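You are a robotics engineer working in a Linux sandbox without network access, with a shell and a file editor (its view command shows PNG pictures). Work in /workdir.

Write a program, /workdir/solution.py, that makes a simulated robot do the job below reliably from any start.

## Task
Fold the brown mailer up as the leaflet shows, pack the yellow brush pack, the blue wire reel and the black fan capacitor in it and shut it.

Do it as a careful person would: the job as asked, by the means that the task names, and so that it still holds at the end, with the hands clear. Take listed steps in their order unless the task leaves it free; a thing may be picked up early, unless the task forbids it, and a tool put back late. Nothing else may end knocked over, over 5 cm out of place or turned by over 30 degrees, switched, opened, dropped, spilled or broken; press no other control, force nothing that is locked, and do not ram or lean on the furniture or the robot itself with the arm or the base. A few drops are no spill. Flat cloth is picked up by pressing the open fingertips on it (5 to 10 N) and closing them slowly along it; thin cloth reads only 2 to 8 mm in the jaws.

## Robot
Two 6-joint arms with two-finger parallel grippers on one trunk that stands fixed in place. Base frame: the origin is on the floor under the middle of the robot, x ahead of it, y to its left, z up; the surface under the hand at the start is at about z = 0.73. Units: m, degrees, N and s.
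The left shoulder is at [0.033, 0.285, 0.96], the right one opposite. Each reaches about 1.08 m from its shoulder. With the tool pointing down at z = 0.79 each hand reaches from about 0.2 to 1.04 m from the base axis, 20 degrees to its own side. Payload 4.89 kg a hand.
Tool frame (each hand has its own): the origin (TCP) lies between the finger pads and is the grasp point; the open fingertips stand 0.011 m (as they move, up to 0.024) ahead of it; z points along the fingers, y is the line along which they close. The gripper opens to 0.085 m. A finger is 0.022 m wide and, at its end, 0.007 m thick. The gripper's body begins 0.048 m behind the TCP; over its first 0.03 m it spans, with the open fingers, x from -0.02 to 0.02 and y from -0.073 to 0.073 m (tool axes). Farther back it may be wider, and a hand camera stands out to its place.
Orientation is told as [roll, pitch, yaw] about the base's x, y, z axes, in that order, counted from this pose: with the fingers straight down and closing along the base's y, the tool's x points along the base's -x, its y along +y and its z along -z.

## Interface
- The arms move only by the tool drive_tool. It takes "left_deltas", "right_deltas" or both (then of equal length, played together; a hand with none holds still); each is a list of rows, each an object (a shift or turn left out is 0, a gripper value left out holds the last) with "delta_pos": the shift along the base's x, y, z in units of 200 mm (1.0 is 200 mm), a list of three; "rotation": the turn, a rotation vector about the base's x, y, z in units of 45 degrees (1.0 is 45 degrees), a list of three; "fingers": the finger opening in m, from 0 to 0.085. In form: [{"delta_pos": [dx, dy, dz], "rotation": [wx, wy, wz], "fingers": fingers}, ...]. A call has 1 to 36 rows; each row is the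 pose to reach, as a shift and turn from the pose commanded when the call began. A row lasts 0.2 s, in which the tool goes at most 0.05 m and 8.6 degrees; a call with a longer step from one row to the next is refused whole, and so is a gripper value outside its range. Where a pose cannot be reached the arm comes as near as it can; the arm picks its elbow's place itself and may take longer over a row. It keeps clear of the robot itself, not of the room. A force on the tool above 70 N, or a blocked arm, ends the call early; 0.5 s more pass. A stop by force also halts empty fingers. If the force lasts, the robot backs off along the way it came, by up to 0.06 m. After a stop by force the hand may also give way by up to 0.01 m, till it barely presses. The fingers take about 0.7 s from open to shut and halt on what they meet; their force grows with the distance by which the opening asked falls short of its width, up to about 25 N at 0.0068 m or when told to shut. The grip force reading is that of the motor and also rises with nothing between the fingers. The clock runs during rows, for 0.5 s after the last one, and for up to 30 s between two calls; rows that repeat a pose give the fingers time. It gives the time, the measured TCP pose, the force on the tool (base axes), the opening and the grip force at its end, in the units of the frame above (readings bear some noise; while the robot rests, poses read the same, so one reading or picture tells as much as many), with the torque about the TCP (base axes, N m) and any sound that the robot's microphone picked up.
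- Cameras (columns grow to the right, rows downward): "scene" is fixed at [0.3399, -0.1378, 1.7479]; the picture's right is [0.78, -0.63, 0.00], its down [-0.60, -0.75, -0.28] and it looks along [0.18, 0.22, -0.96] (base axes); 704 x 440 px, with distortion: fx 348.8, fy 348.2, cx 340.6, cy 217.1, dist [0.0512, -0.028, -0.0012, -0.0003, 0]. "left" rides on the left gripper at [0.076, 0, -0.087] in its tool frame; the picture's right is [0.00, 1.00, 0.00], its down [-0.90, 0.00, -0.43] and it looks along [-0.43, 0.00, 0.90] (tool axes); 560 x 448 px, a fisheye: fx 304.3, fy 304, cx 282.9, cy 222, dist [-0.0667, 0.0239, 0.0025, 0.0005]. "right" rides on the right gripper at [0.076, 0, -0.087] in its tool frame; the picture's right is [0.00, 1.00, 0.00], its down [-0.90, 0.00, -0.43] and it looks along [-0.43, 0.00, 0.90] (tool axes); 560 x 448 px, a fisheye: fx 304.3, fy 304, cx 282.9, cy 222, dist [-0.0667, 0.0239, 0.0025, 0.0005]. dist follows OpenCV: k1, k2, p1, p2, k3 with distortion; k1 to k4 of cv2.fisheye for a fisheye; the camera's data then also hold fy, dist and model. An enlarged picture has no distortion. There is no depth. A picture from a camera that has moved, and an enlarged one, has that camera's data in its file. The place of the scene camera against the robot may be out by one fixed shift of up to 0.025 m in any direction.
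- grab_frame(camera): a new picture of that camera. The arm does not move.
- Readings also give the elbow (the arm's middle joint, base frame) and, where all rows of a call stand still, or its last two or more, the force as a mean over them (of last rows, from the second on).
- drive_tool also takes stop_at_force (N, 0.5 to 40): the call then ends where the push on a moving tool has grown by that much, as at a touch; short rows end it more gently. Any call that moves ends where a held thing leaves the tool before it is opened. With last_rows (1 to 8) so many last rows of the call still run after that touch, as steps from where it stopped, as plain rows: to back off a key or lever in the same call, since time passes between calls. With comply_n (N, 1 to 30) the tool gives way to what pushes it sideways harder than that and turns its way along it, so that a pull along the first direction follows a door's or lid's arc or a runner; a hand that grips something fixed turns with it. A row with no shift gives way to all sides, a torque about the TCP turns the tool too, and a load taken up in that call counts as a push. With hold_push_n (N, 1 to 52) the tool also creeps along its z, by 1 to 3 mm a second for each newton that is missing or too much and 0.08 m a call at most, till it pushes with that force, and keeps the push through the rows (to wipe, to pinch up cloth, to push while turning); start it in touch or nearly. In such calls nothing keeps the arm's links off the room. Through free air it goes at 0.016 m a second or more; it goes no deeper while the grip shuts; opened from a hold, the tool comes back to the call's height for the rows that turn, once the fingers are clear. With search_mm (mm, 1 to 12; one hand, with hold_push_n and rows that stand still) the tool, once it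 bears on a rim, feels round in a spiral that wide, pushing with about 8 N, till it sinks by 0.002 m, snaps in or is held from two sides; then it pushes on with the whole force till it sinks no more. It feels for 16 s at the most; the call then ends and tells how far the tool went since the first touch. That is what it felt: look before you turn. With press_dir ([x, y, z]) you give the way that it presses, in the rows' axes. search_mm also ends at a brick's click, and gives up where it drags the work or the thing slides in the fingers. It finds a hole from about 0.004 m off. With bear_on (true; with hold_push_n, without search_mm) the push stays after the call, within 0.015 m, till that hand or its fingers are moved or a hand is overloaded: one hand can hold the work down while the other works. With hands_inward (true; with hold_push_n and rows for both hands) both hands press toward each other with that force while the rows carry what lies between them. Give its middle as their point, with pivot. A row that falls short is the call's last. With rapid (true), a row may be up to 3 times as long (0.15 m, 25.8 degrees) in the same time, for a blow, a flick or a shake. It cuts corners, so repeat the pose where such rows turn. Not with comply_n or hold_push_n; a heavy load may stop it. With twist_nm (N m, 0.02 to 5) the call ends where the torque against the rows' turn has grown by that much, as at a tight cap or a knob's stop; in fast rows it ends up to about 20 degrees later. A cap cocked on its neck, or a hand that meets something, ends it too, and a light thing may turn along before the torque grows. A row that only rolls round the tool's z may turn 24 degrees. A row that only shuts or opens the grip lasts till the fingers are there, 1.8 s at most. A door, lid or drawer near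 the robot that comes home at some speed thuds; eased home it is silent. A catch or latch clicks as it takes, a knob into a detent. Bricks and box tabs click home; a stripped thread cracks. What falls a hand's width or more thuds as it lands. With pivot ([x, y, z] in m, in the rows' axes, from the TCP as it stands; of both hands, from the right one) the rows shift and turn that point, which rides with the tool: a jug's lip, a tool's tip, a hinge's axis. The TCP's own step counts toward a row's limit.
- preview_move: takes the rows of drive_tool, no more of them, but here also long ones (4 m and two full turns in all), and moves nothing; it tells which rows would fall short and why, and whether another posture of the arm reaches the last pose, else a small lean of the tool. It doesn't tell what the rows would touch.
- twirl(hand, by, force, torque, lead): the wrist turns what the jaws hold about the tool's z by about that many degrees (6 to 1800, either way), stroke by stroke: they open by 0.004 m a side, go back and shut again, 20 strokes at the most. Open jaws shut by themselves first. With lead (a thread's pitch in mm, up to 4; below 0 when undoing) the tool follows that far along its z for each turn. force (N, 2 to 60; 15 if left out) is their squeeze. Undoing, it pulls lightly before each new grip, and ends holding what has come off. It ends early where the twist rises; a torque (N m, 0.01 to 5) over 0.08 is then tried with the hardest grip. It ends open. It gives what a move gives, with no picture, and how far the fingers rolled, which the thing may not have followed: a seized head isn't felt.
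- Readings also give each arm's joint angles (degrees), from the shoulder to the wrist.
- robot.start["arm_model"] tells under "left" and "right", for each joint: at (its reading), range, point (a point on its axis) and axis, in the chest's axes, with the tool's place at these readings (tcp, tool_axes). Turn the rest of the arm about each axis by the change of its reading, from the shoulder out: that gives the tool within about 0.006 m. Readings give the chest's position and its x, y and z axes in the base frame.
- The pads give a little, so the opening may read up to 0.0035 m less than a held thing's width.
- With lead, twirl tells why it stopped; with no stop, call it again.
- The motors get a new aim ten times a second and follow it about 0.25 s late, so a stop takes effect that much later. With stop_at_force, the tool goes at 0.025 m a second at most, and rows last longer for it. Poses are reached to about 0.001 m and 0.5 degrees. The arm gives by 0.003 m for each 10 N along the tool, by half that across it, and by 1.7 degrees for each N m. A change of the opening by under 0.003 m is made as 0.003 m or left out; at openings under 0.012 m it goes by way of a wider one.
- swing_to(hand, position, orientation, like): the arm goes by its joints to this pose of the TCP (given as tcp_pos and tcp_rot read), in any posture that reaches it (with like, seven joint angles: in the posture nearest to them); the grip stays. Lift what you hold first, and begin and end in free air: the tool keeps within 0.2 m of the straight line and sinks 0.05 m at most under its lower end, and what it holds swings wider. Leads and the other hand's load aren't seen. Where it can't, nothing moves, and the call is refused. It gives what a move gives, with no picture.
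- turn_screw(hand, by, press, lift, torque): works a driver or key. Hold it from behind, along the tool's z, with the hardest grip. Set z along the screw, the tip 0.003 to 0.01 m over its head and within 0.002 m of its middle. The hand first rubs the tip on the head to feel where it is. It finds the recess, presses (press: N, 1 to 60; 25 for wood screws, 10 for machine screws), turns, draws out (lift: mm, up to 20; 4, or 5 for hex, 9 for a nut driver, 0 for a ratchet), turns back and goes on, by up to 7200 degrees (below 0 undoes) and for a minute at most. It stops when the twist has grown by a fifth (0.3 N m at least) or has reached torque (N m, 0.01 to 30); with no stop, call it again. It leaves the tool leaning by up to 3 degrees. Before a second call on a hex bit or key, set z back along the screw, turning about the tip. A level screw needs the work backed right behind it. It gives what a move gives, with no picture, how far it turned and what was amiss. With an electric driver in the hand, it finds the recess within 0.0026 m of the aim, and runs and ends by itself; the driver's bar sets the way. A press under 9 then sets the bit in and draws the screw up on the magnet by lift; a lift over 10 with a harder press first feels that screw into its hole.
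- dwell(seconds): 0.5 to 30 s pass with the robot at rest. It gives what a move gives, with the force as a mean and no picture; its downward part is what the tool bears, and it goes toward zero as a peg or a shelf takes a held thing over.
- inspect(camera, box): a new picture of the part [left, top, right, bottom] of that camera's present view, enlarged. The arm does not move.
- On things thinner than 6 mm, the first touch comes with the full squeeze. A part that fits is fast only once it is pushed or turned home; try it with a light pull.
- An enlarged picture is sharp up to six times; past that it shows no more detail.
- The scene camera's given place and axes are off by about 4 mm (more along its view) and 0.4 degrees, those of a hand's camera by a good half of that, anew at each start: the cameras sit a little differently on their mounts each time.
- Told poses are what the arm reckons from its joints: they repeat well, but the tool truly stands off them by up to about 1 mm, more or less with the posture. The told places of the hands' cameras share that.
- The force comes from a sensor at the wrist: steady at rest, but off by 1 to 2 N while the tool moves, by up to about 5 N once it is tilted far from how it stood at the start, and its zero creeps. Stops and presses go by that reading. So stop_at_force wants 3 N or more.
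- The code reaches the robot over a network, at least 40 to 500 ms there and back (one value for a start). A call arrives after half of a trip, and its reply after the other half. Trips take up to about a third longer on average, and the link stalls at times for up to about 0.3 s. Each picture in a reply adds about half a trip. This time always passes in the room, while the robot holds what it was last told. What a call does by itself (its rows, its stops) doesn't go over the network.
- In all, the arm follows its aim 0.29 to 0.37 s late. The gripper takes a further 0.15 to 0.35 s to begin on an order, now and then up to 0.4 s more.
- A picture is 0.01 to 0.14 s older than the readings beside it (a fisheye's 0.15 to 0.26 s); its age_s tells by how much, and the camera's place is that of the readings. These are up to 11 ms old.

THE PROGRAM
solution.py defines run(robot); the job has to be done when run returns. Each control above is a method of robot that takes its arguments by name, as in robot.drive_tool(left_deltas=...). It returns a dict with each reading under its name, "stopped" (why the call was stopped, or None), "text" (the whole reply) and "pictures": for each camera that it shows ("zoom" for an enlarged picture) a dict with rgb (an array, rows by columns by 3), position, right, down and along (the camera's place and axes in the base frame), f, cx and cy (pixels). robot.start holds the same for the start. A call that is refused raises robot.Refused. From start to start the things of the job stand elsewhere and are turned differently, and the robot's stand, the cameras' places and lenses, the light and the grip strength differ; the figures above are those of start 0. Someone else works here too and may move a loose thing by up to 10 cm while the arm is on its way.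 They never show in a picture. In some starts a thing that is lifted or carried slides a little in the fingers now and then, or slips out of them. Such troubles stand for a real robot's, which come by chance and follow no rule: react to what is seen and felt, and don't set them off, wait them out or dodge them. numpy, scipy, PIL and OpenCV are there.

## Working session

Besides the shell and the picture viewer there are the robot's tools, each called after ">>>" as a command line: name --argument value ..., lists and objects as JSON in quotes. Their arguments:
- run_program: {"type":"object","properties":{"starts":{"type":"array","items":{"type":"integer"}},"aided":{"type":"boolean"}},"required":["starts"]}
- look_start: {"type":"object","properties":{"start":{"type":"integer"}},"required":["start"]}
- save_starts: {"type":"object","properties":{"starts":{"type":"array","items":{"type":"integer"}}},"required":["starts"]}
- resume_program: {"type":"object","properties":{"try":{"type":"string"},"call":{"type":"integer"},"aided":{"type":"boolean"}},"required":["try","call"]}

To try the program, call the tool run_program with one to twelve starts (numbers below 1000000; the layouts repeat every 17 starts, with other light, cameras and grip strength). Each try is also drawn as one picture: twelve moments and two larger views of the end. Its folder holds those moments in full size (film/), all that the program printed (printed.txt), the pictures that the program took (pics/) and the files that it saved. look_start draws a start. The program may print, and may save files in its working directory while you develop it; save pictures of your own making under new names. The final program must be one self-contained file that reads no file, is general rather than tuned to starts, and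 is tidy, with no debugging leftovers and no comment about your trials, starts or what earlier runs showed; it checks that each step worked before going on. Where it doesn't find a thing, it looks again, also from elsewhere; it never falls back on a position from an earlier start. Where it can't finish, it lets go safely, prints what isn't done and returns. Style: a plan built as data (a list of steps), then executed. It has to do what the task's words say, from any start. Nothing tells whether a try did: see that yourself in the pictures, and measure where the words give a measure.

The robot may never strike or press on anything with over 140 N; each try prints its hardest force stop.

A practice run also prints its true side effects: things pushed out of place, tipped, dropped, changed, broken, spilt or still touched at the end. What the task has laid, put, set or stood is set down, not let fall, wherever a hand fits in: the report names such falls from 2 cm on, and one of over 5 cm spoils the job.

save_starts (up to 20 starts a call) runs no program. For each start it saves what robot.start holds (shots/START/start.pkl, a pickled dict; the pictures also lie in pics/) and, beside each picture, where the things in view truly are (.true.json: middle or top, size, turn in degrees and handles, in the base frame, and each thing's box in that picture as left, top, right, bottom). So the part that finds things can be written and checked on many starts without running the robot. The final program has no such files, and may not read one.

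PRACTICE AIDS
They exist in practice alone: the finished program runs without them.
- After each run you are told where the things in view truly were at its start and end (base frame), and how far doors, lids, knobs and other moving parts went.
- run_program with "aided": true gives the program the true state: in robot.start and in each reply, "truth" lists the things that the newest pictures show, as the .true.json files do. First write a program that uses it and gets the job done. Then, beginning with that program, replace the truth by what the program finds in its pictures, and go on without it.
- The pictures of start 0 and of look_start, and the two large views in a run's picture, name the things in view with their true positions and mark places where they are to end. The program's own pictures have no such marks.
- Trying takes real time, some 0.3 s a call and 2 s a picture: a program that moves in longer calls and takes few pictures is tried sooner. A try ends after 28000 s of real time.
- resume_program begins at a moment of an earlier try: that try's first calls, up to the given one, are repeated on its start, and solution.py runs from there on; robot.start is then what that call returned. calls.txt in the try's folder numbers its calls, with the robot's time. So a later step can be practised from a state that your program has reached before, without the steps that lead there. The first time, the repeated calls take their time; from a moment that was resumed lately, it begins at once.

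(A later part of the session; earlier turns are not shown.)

```bash
cd /workdir && ls -la . src ex rep && cat mk.sh && cat src/a_motion.py
```

```text
.:
total 4904
drwxr-xr-x  9 agent agent    4096 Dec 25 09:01 .
drwxr-xr-x 22 root  root     4096 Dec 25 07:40 ..
drwxr-xr-x  2 agent agent    4096 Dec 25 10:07 ex
-rw-r--r--  1 agent agent    1250 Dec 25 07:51 geom.py
-rw-r--r--  1 agent agent    5131 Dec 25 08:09 lib.py
-rw-r--r--  1 agent agent  290203 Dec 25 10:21 m1.png
-rw-r--r--  1 agent agent 4636741 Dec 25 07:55 m2.png
-rwxr-xr-x  1 agent agent      89 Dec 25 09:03 mk.sh
drwxr-xr-x  2 agent agent    4096 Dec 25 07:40 pics
drwxr-xr-x  2 agent agent    4096 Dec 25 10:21 rep
drwxr-xr-x 26 agent agent    4096 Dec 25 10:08 runs
drwxr-xr-x 19 agent agent    4096 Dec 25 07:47 shots
-rw-r--r--  1 agent agent     307 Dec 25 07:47 show_truth.py
-rw-r--r--  1 agent agent   23139 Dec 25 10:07 solution.py
drwxr-xr-x  2 agent agent    4096 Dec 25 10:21 src
drwxr-xr-x  3 agent agent    4096 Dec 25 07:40 start0
-rw-r--r--  1 agent agent     643 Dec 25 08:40 table.py
-rw-r--r--  1 agent agent    1071 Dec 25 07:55 vis.py

ex:
total 44
drwxr-xr-x 2 agent agent 4096 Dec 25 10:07 .
drwxr-xr-x 9 agent agent 4096 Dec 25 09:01 ..
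-rw-r--r-- 1 agent agent  886 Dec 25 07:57 e1.py
-rw-r--r-- 1 agent agent 1141 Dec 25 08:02 e2.py
-rw-r--r-- 1 agent agent 1128 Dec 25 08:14 e3.py
-rw-r--r-- 1 agent agent 1528 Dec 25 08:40 e4.py
-rw-r--r-- 1 agent agent  148 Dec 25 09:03 e5.py
-rw-r--r-- 1 agent agent 1506 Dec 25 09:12 e6.py
-rw-r--r-- 1 agent agent  158 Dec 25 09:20 e7.py
-rw-r--r-- 1 agent agent  475 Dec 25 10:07 e8.py
-rw-r--r-- 1 agent agent 1694 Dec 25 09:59 e9.py

rep:
total 56
drwxr-xr-x 2 agent agent  4096 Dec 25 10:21 .
drwxr-xr-x 9 agent agent  4096 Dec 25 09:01 ..
-rw-r--r-- 1 agent agent   300 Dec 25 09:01 h.py
-rw-r--r-- 1 agent agent  2505 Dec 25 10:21 ik.py
-rw-r--r-- 1 agent agent 16532 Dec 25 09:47 mock.py
-rw-r--r-- 1 agent agent   708 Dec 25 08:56 t1.py
-rw-r--r-- 1 agent agent   580 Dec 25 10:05 t2.py
-rw-r--r-- 1 agent agent   493 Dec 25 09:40 t3.py
-rw-r--r-- 1 agent agent   179 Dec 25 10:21 t4.py
-rw-r--r-- 1 agent agent   693 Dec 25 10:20 t5.py

src:
total 32
drwxr-xr-x 2 agent agent  4096 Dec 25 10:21 .
drwxr-xr-x 9 agent agent  4096 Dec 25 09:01 ..
-rw-r--r-- 1 agent agent  7690 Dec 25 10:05 a_motion.py
-rw-r--r-- 1 agent agent 10998 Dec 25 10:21 c_fold.py
-rw-r--r-- 1 agent agent  4003 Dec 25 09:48 dev.py
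#!/bin/bash
cd /workdir; cat src/a_motion.py src/c_fold.py src/dev.py "$@" > solution.py
import re
import numpy as np
import cv2
from collections import namedtuple
from scipy.spatial.transform import Rotation

# Lengths are in mm and angles in degrees, except in what is sent to or read from the robot.
# Mailer frame: origin on the table under the middle of the base panel, u to the right along the
# long side, v toward the lid, z up.

LEFT, RIGHT = -1, 1
HAND = {LEFT: 'left', RIGHT: 'right'}
LOST = 'held thing left'
UP = np.array([0.0, 0.0, 1.0])


class Trouble(Exception):
    """A step did not come out as it should."""


def sin(a):
    return np.sin(np.radians(a))


def cos(a):
    return np.cos(np.radians(a))


def vec(*x):
    return np.array(x, float)


def unit(x):
    return np.asarray(x, float) / np.linalg.norm(x)


def turn(rotation_vector):
    return Rotation.from_rotvec(np.radians(rotation_vector)).as_matrix()


def turn_between(a, b):
    return np.degrees(Rotation.from_matrix(b @ a.T).as_rotvec())


def ramp(x, xs, ys):
    return float(np.interp(x, xs, ys))


def span(a, b, step):
    """From a to b, both included, in even steps no longer than step."""
    return np.linspace(a, b, int(np.ceil(abs(b - a) / step)) + 1)


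# ---------------------------------------------------------------------------------------------
# Tool poses and arm motion
# ---------------------------------------------------------------------------------------------

Pose = namedtuple('Pose', 'p R w')          # TCP, tool axes as columns, finger opening
TOOL_DOWN_BASE = np.diag([-1.0, 1.0, -1.0])
TOOL_DOWN = turn([0, 0, 90]) @ TOOL_DOWN_BASE
PAD_HALF_WIDTH, PAD_THICKNESS = 11.0, 6.0


def tip_ahead(opening):
    """How far the fingertips stand ahead of the TCP."""
    return np.sqrt(57.0 ** 2 - (opening / 2 - 5.15) ** 2) - 32.0


def tool(at, yaw=0.0, lean=(0.0, 0.0), w=0.0, part=(0.0, 0.0, 0.0)):
    """The pose that puts a part of the fingers (tool axes, from between their tips) at a point.

    At yaw 0 the fingers close along u and the camera is on the front side; lean tilts the
    hand's body toward u and v."""
    R = turn([-lean[1], lean[0], 0]) @ turn([0, 0, yaw]) @ TOOL_DOWN
    return Pose(np.asarray(at, float) - R @ (np.asarray(part, float) + tip_ahead(w) * UP), R, w)


def shifted(pose, by):
    return pose._replace(p=pose.p + np.asarray(by, float))


def mirrored(pose, side):
    """A pose written for the right of the mailer, as it is on the given side."""
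    if side == RIGHT:
        return pose
    flip = np.diag([-1.0, 1.0, 1.0])
    return Pose(flip @ pose.p, flip @ pose.R @ np.diag([1.0, -1.0, 1.0]), pose.w)


class Frame:
    """A level frame on the table."""

    def __init__(self, x, y, z, yaw):
        self.origin, self.yaw, self.R = vec(x, y, z), yaw, turn([0, 0, yaw])

    def to_base(self, points):
        return np.asarray(points, float) @ self.R.T + self.origin

    def from_base(self, points):
        return (np.asarray(points, float) - self.origin) @ self.R

    def place(self, pose):
        return Pose(self.to_base(pose.p), self.R @ pose.R, pose.w)


class Arms:
    """Drives both hands through poses given in the base frame."""

    def __init__(self, robot):
        self.robot, self.reply = robot, robot.start
        self.aim = {side: self.pose(side) for side in HAND}
        self.heard, self.carrying = '', False

    def reading(self, side, name):
        return np.asarray(self.reply[f'{HAND[side]}_{name}'], float)

    def opening(self, side):
        return 1000 * float(self.reading(side, 'gripper_width'))

    def pose(self, side):
        R = Rotation.from_euler('xyz', self.reading(side, 'tcp_rot'), degrees=True).as_matrix()
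        opening = float(np.clip(self.opening(side), 0, 85))
        return Pose(1000 * self.reading(side, 'tcp_pos'), R @ TOOL_DOWN_BASE, opening)

    def force(self, side):
        return self.reading(side, 'contact_force')

    def _rows(self, start, poses, step, swing):
        rows = []
        for goal in poses:
            rotation = turn_between(start.R, goal.R)
            n = max(1, int(np.ceil(max(np.linalg.norm(goal.p - start.p) / step,
                                       np.linalg.norm(rotation) / swing) - 1e-6)))
            rows += [Pose(start.p + (goal.p - start.p) * k / n, turn(rotation * k / n) @ start.R,
                          start.w + (goal.w - start.w) * k / n) for k in range(1, n + 1)]
            start = goal
        return rows

    def move(self, paths, step=45.0, swing=8.4, **options):
        """Plays {side: [pose, ...]}, at most step mm and swing degrees a row.

        Gives why the robot stopped or fell short, or None."""
        rows = {side: self._rows(self.aim[side], poses, step, swing) for side, poses in paths.items()}
        count = max(map(len, rows.values()))
        rows = {side: (r + r[-1:] * count)[:count] for side, r in rows.items()}
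        for first in range(0, count, 36):
            batch = {side: r[first:first + 36] for side, r in rows.items()}
            deltas = {f'{HAND[side]}_deltas': [
                {'delta_pos': ((pose.p - self.aim[side].p) / 200).tolist(),
                 'rotation': (turn_between(self.aim[side].R, pose.R) / 45).tolist(),
                 'fingers': float(np.clip(pose.w, 0, 85)) / 1000} for pose in poses]
                for side, poses in batch.items()}
            self.reply = self.robot.drive_tool(**deltas, **options)
            text, stopped = self.reply['text'], self.reply['stopped']
            self.heard += text
            short = [side for side in batch if f'{HAND[side]} hand out of reach' in text]
            for side, poses in batch.items():
                self.aim[side] = self.pose(side)._replace(w=poses[-1].w) if stopped or side in short else poses[-1]
            if stopped and LOST in stopped and not self.carrying:
                done = first + int(re.search(r'row (\d+)', stopped).group(1))
                return self.move({side: r[min(done, count - 1):] for side, r in rows.items()}, step, swing, **options)
            if stopped or short:
                return stopped or 'the pose is out of reach'
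        return None

    def shift(self, side, by, **options):
        return self.move({side: [shifted(self.aim[side], by)]}, **options)

    def grip(self, side, opening):
        self.move({side: [self.aim[side]._replace(w=opening)]})

    def wait(self, seconds):
        self.reply = self.robot.dwell(seconds=seconds)

    def press(self, side, direction, force, stiffness, gap, limit, rest=None):
        """Closes a gap and leans on what is there with a force; gives how far the aim went."""
        rest = self.force(side) if rest is None else rest
        gone = 0.0
        for attempt in range(8):
            felt = -(self.force(side) - rest) @ direction
            if abs(felt - force) < max(0.6, 0.1 * force):
                return gone
            advance = (force - felt) / stiffness + (gap if attempt == 0 else 1.0 if felt < 0.5 else 0.0)
            advance = min(advance, limit - gone)
            self.move({side: [shifted(self.aim[side], advance * direction)] * 2}, step=8)
            gone += advance
        raise Trouble(f'the {HAND[side]} hand met {felt:.1f} N where it should meet {force:.1f} N')

    def bear_down(self, side, force, gap, sideways):
        """Presses down with a force, and sideways on the work with no more than the push asked."""
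        rest = self.force(side)
        self.press(side, -UP, force, 3.2, gap, gap + force / 3.2 + 8)
        for _ in range(3):
            excess = (self.force(side) - rest + sideways) * vec(1, 1, 0)
            if np.linalg.norm(excess) < 1.5:
                break
            self.move({side: [shifted(self.aim[side], excess / 3.5)] * 2})
```

```bash
cd /workdir && cat src/c_fold.py && cat src/dev.py && cat ex/e8.py
```

```text
# ---------------------------------------------------------------------------------------------
# Folding
# ---------------------------------------------------------------------------------------------

class Folder:
    def __init__(self, arms, eyes):
        self.arms, self.eyes = arms, eyes

    @property
    def frame(self):
        return self.eyes.frame

    def go(self, hand, poses, side=RIGHT, **options):
        stopped = self.arms.move({hand: [self.frame.place(mirrored(p, side)) for p in poses]}, **options)
        if stopped:
            raise Trouble(f'the {HAND[hand]} hand was stopped: {stopped}')

    def both(self, worker, holder, side=RIGHT, **options):
        paths = {side: worker, -side: holder}
        stopped = self.arms.move({h: [self.frame.place(mirrored(p, side)) for p in poses] for h, poses in paths.items() if poses}, **options)
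        if stopped:
            raise Trouble(f'a hand was stopped: {stopped}')

    def here(self, hand, side=RIGHT):
        aim = self.arms.aim[hand]
        return mirrored(Pose(self.frame.from_base(aim.p), self.frame.R.T @ aim.R, aim.w), side)

    def hold(self, hand, force=30.0, sideways=(0, 0, 0), gap=6.0):
        self.arms.bear_down(hand, force, gap, self.frame.R @ vec(*sideways))

    def tip_blank(self, edge):
        """Presses the overhanging front wall down, so that the lid's end rises for a finger."""
        lever = 118 + edge
        def press(a, up=0.0):
            return tool((-20, edge - lever * cos(a), 3 - lever * sin(a) + up), 0, (0, 0), 85, (-9.5, 0, 0))
        self.both([self.fork(7.5, 150, 70), self.fork(7.5, 150)], [press(0, 60), press(0, 5)])
        self.go(LEFT, [press(a, -1.2) for a in span(0, 20, 4)] + [press(20, -1.2)])
        log(self, 'seesaw')
        self.go(RIGHT, [self.fork(7.5)], step=25)
        self.go(LEFT, [press(a) for a in span(20, 0, 3)] + [press(0, 25)])
        log(self, 'on fork')

    @staticmethod
    def fork(a, u=68, up=0.0):
        out = vec(0, sin(a), -cos(a))
        lean = ramp(a, [7, 50, 90, 130], [62, 55, 35, 25]), ramp(a, [20, 60, 90, 115], [0, 16, 12, 0])
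        return touching(vec(u, 64 + 222 * cos(a), 1.5 + 222 * sin(a) + up) + 1.5 * out, out, ramp(a, [7, 90], [-90, 0]), lean)

    def back_wall(self):
        hold = tool((-30, 5, 18), 0, (0, 0), 85)
        self.go(LEFT, [shifted(hold, 12 * UP), hold])
        self.hold(LEFT, 25, gap=15)
        log(self, 'held')
        self.go(RIGHT, [self.fork(a) for a in span(7.5, 70, 6)])
        log(self, 'push70')
        self.go(RIGHT, [self.fork(a) for a in span(70, 18, 8)])
        log(self, 'back')
        hold = tool((-172, -8, 11), -90, (-25, 0), 85)
        self.go(LEFT, [shifted(self.here(LEFT), 30 * UP), shifted(hold, 25 * UP), hold])
        self.hold(LEFT, 22)
        for a0, a1 in ((18, 95), (95, 149)):
            self.go(RIGHT, [self.fork(a) for a in span(a0, a1, 7)])
            log(self, f'push{a1}')
        self.arms.wait(5)
        self.go(RIGHT, [self.fork(a) for a in span(149, 75, 8)] + [self.fork(75, 150)])
        log(self, 'free')

    def front_wall(self):
        def under(a, r):
            w = ramp(a, [40, 110], [85, 30])
            return tool(vec(76, -64 - r * cos(a) - 1.5 * sin(a), 1.5 + r * sin(a) - 1.5 * cos(a)), 90, (0, -ramp(a, [50, 90], [35, 28])), w, (0, w / 2, 0))
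        hold = tool((-75, 24, 9), 0, (0, -5), 85)
        self.both([tool((190, 0, 220), 90, (0, 0), 85), tool((120, -80, 140), 90, (0, -15), 85), under(25, 105), under(-18, 92), under(-22, 64)],
                  [shifted(self.here(LEFT), 40 * UP), tool((-170, -40, 60), 0, (0, -5), 85), tool((-75, -10, 60), 0, (0, -5), 85), hold])
        self.hold(LEFT, 35)
        log(self, 'held')
        for a0, a1 in ((-22, 30), (30, 143)):
            self.go(RIGHT, [under(a, ramp(a, [20, 80], [63, 56])) for a in span(a0, a1, 9)])
            log(self, f'push{a1}')
        self.arms.wait(5)
        self.go(RIGHT, [under(a, 58) for a in span(143, 70, 12)] + [shifted(under(70, 58), 90 * UP)])
        log(self, 'free')

    def ears(self, side):
        def front(a, top=False):
            along, out = vec(cos(a), sin(a), 0), vec(sin(a), -cos(a), 0)
            lean = (ramp(a, [0, 60, 110, 150], [0, 33, 30, 10]), ramp(a, [-35, 20, 110, 150], [-4, -10, 0, 14]))
            return touching(vec(99.8, -66.5, ramp(a, [100, 150], [20, 15])) + 43 * along + 1.5 * out, out, 0, lean)
        def back(a):
            along, out = vec(cos(a), -sin(a), 0), vec(sin(a), cos(a), 0)
            lean = (ramp(a, [0, 70, 110, 150], [36, 38, 25, 5]), ramp(a, [0, 40, 100, 150], [32, 22, -18, -33]))
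            return touching(vec(99.8, 66.5, ramp(a, [100, 150], [20, 15])) + 47 * along + 1.5 * out, out, 90, lean)
        hold = tool((-150, -12, 9), 0, (0, 0), 85) if side == RIGHT else tool((-152, -8, 9), -90, (0, 0), 85)
        self.go(-side, [shifted(self.here(-side, side), 100 * UP), shifted(hold, (-20, -10, 100)), hold], side)
        self.hold(-side, 30)
        self.go(side, [shifted(self.here(side, side), 100 * UP), tool((250, -20, 120), 45, (15, 0)), shifted(back(-25), (70, -10, 40)), shifted(back(-25), (30, 0, 0)), back(-25)], side)
        for name, ear in (('back', back), ('front', front)):
            if name == 'front':
                self.go(side, [tool((175, 10, 45), 60, (20, 5)), tool((195, -45, 35), 20, (0, 0)), shifted(ear(-40), (55, 0, 10)), ear(-40)], side)
            self.go(side, [ear(a) for a in span(-25 if name == 'back' else -40, EAR, 10)], side)
            log(self, name + ' ear over')
            self.arms.wait(5)
            self.go(side, [ear(a) for a in span(EAR, 70 if name == 'back' else 100, 12)], side)
            log(self, name + ' ear free')
        self.go(side, [shifted(ear(100), (35, -5, 65)), shifted(ear(100), (90, -20, 90))], side)

    def outer_wall(self, side):
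        pivot = vec(0, 64, 0)
        def pinch(tilt, w, up=0.0):
            pose, R = tool((-40, -64, 40 + up), -90, (0, 0), w), turn([-tilt, 0, 0])
            return Pose(pivot + R @ (pose.p - pivot), R @ pose.R, w)
        def fork(u, v, z, lean, w=85):
            return tool((u, v, z), 0, (lean, 0), w, (0, -w / 2, 0))
        def raising(a):
            r = ramp(a, [8, 60], [128, 122])
            return fork(103.3 + r * cos(a) + 1.5 * sin(a), ramp(a, [20, 80], [-40, -5]), 1.5 + r * sin(a), ramp(a, [15, 90], [50, 30]), ramp(a, [40, 80], [85, 55]))
        self.both([shifted(self.here(side, side), 70 * UP), fork(275, -40, 110, 50), fork(275, -40, 17, 50)],
                  [shifted(self.here(-side, side), 100 * UP), shifted(pinch(0, 50, 70), (0, -10, 0)), shifted(pinch(0, 50), (0, -5, 0))], side)
        self.go(-side, [pinch(0, 0)] * 4, side)
        log(self, 'pinched')
        self.go(-side, [pinch(t, 0) for t in span(0, 20, 4)], side)
        log(self, 'tilted')
        self.go(side, [raising(7)], side, step=25)
        self.go(-side, [pinch(t, 0) for t in span(20, 0, 4)], side)
        self.arms.press(-side, -UP, 12, 3.2, 0, 10)
        log(self, 'on fork')
        self.go(side, [raising(a) for a in span(7, 50, 6)], side)
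        log(self, 'raise50')
        self.go(side, [raising(a) for a in span(50, 97, 6)], side)
        log(self, 'up')
        self.go(side, [raising(a) for a in span(90, 40, 8)] + [fork(250, -20, 90, 50), fork(260, -20, 160, 40)], side)
        self.go(-side, [pinch(0, 0), pinch(0, 40), pinch(0, 40), pinch(0, 40), pinch(0, 40, 90)], side)
        log(self, 'free')

    def hold_ears(self, side):
        def on_ears(w, z):
            return tool((-101, 0, z), -90, (0, 0), w)
        self.go(-side, [shifted(self.here(-side, side), 40 * UP), shifted(on_ears(80, 140), (0, -25, 0)), shifted(on_ears(80, 100), (0, -10, 0)), on_ears(80, 82)], side)
        rest = self.arms.force(-side)
        self.arms.press(-side, -UP, 8, 2.0, 4, 18, rest)
        log(self, 'on ears')
        for w in (68, 56, 46):
            z = self.here(-side, side).p[2] - tip_ahead(self.arms.aim[-side].w)
            self.go(-side, [on_ears(w, z - 1.5)] * 4, side)
            self.arms.press(-side, -UP, 10, 3.2, 0, 10, rest)
            log(self, f'ears {w}')
        self.arms.press(-side, -UP, 16, 3.2, 0, 10, rest)

    def inner_wall(self, side):
        def fork(u, v, z, lean, w=85):
            return tool((u, v, z), 0, (lean, 0), w, (0, -w / 2, 0))
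        def rolling(g):
            half = (180 - g) / 2
            w = 2 * 36 * sin(half) + 9.6 * cos(half)
            return tool((104.8, 0, 76 - 36 - 4 * sin(half)), 0, (half, 0), w, (0, -w / 2, 0))
        def pushing(a, g):
            apex = vec(103.3 + 74 * cos(a), 0, 1.5 + 74 * sin(a))
            at = apex + 38 * vec(cos(a + g), 0, sin(a + g)) + 3 * vec(sin(a + g), 0, -cos(a + g))
            return tool(at, 0, (48, 0), 58, (0, 29, 0))
        self.go(side, [fork(270, -10, 120, 45, 58), shifted(pushing(45, 15), (50, 0, 0)), pushing(45, 15)], side)
        log(self, 'again')
        self.go(side, [pushing(a, ramp(a, [45, 90], [15, 40])) for a in span(45, 90, 7)] + [pushing(90, g) for g in span(40, 85, 8)], side)
        log(self, 'pushed')
        self.go(side, [rolling(g) for g in span(90, 120, 6)], side)
        log(self, 'roll120')
        self.go(side, [rolling(g) for g in span(120, 150, 6)], side)
        log(self, 'roll150')
        self.go(side, [rolling(g) for g in span(150, 172, 5)] + [rolling(180)._replace(w=0)] * 5, side)
        log(self, 'squeezed')
        self.go(side, [rolling(180)._replace(w=30)] * 4 + [shifted(rolling(180)._replace(w=30), 70 * UP)], side)
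        log(self, 'done')

    def drag(self, goal, gain):
        tips = {side: mirrored(tool((135, 0, 9), 90), side) for side in HAND}
        start = self.frame
        self.arms.move({h: [start.place(shifted(tips[h], 60 * UP)), start.place(tips[h])] for h in HAND})
        for h in HAND:
            self.arms.press(h, -UP, 12, 3.2, 6, 20)
        tips = {h: self.here(h) for h in HAND}
        shift, swing = gain * (goal.origin - start.origin), gain * (goal.yaw - start.yaw)
        way = [Frame(*(start.origin + t * shift), start.yaw + t * swing) for t in np.linspace(0, 1, int(max(np.linalg.norm(shift) / 15, abs(swing) / 5)) + 2)]
        self.arms.move({h: [f.place(tips[h]) for f in way + way[-1:]] + [way[-1].place(shifted(tips[h], z * UP)) for z in (5, 15, 60)] for h in HAND})
        log(self, f'dragged {shift} {swing:.1f}')

    def bring(self, goal):
        for stroke in range(6):
            if abs(goal.origin[0] - self.frame.origin[0]) < 4 and abs(goal.origin[1] - self.frame.origin[1]) < 12 and abs(goal.yaw - self.frame.yaw) < 1.5:
                return
            self.drag(goal, 1.2 if stroke == 0 else 1.5)
            self.eyes.locate()

EAR = 156

def touching(at, out, yaw, lean):
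    """Shut fingers whose tip just touches a face with the outward normal given."""
    n = tool(at, yaw, lean).R.T @ out
    return tool(at, yaw, lean, 0, (-PAD_HALF_WIDTH * np.clip(5 * n[0], -1, 1), -PAD_THICKNESS * np.clip(5 * n[1], -1, 1), 0))

np.set_printoptions(precision=1, suppress=True, linewidth=200)
SH={'front wall':'F','back wall':'B','lid':'lid','tuck flap':'tuck','left front ear':'lfe','right front ear':'rfe','left back ear':'lbe','right back ear':'rbe','left outer wall':'lo','left wall top':'lt','left inner wall':'li','right outer wall':'ro','right wall top':'rt','right inner wall':'ri','left lid wing':'lw','right lid wing':'rw'}
def truth(arms): return {t['name']:t for t in arms.reply.get('truth',[])}
def log(job,tag=''):
    arms=job.arms; t=truth(arms); m=t.get('brown mailer',{})
    s=' '.join(f"{v}={t['brown mailer '+k]['now']:.0f}" for k,v in SH.items() if 'brown mailer '+k in t and abs(t['brown mailer '+k]['now'])>0.5)
    F=' '.join(f"{'LR'[h>0]}{job.frame.R.T@arms.force(h)}" for h in HAND).replace('  ',' ').replace('[ ','[')
    e=[f"{'LR'[h>0]}err{job.frame.R.T@(arms.pose(h).p-arms.aim[h].p)}" for h in HAND if np.linalg.norm(arms.pose(h).p-arms.aim[h].p)>1.5+0.45*np.linalg.norm(arms.force(h))]
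    print(f"{arms.reply['clock']:.0f} {tag}: {s} | {' '.join(str(int(round(x*1000))) for x in m.get('centre',[]))} {m.get('yaw')} t{m.get('tilt')} {F}",*e)
    extra={l.strip() for l in arms.heard.replace('clock:','\nclock:').split('\n') if l.strip() and not l.startswith(('left_','right_','clock','chest','right joints','left joints'))}
    if extra: print('    !',' / '.join(extra)[:400])
    arms.heard=''
    if type(arms.robot).__name__=='Mock': print('      ',arms.robot.report()); arms.robot.snap(); arms.robot.marks.append((tag,len(arms.robot.poses)))
class TrueEyes:
    def __init__(s,arms): s.arms=arms; s.err=vec(0,0,0)
    def locate(s):
        t=truth(s.arms)
        if 'brown mailer' not in t: print('no truth'); return
        m=t['brown mailer']; yaw=m['yaw']
        A=[np.degrees(np.arctan2(*(k*np.array(t['brown mailer '+n]['axis'])[1::-1]))) for n,k in(('front wall',-1),('back wall',1)) if 'axis' in t.get('brown mailer '+n,{})]
        V=[np.array(t['brown mailer '+n]['pivot']) for n in('left outer wall','right outer wall') if 'pivot' in t.get('brown mailer '+n,{})]
        if len(V)==2: d=V[1]-V[0]; A.append(np.degrees(np.arctan2(d[1],d[0])))
        yaw=np.mean([yaw]+A)
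        s.frame=Frame(m['centre'][0]*1000+s.err[0],m['centre'][1]*1000+s.err[1],729.4,yaw+s.err[2])
def snapshot(job,name,cam='scene',half=130):
    from PIL import Image
    r=job.arms.robot
    if type(r).__name__=='Mock': return
    if cam=='scene':
        p=r.start['pictures']['scene'] if 'scene' in r.start.get('pictures',{}) else r.grab_frame(camera='scene')['pictures']['scene']
        d=job.frame.to_base(vec(0,0,60))/1000-p['position']; x,y=p['f']*np.array([d@p['right'],d@p['down']])/(d@p['along'])+[p['cx'],p['cy']]
        im=r.inspect(camera='scene',box=[int(x-half),int(y-half*.625),int(x+half),int(y+half*.625)])['pictures']['zoom']['rgb']
    else: im=r.grab_frame(camera=cam)['pictures'][cam]['rgb']
    Image.fromarray(im).save(name+'.png')
def begin(robot):
    arms=Arms(robot); eyes=TrueEyes(arms)
    arms.move({LEFT:[Pose(vec(450,450,1000),TOOL_DOWN_BASE,85)],RIGHT:[Pose(vec(450,-400,1000),TOOL_DOWN_BASE,0)]})
    arms.reply={**arms.reply,**robot.grab_frame(camera='scene')}
    eyes.locate(); return Folder(arms,eyes)
def resume(robot,shut={}):
    """after a resume: the aim is the pose plus what the force bends"""
    arms=Arms(robot); eyes=TrueEyes(arms); eyes.locate()
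    for h in HAND:
        a=arms.aim[h]; F=arms.force(h)
        if np.linalg.norm(F)>5: a=shifted(a,-F/3.2*vec(0.5,0.5,1))
        arms.aim[h]=a._replace(w=0 if a.w<2 else 85 if a.w>83 else a.w)
    return Folder(arms,eyes)
EDGES=[(569, 61, 392), (683, 56, 556), (474, 119, 344), (552, 105, 400), (530, 81, 352), (611, -4, 496), (591, 105, 436), (696, -85, 464), (588, 27, 412), (672, 56, 496), (639, 30, 460), (701, -71, 552), (596, -42, 388), (702, 20, 512), (655, 59, 512), (581, 77, 348), (696, 23, 508)]
def table_edge(f): return min(EDGES,key=lambda e:np.hypot(e[0]-f.origin[0],e[1]-f.origin[1]))[2]
def run(robot):
    J=begin(robot); xe=table_edge(J.frame)
    try:
        J.bring(Frame(xe+85,J.frame.origin[1],729.4,-90))
        J.tip_blank(xe-J.frame.origin[0]); J.back_wall(); J.eyes.locate(); J.front_wall(); J.eyes.locate()
        J.ears(RIGHT); J.eyes.locate(); J.ears(LEFT); J.eyes.locate(); J.outer_wall(LEFT); J.eyes.locate(); J.outer_wall(RIGHT); J.eyes.locate()
        J.hold_ears(RIGHT); J.inner_wall(RIGHT)
    except Trouble as e: print(e); log(J,'fail')
```

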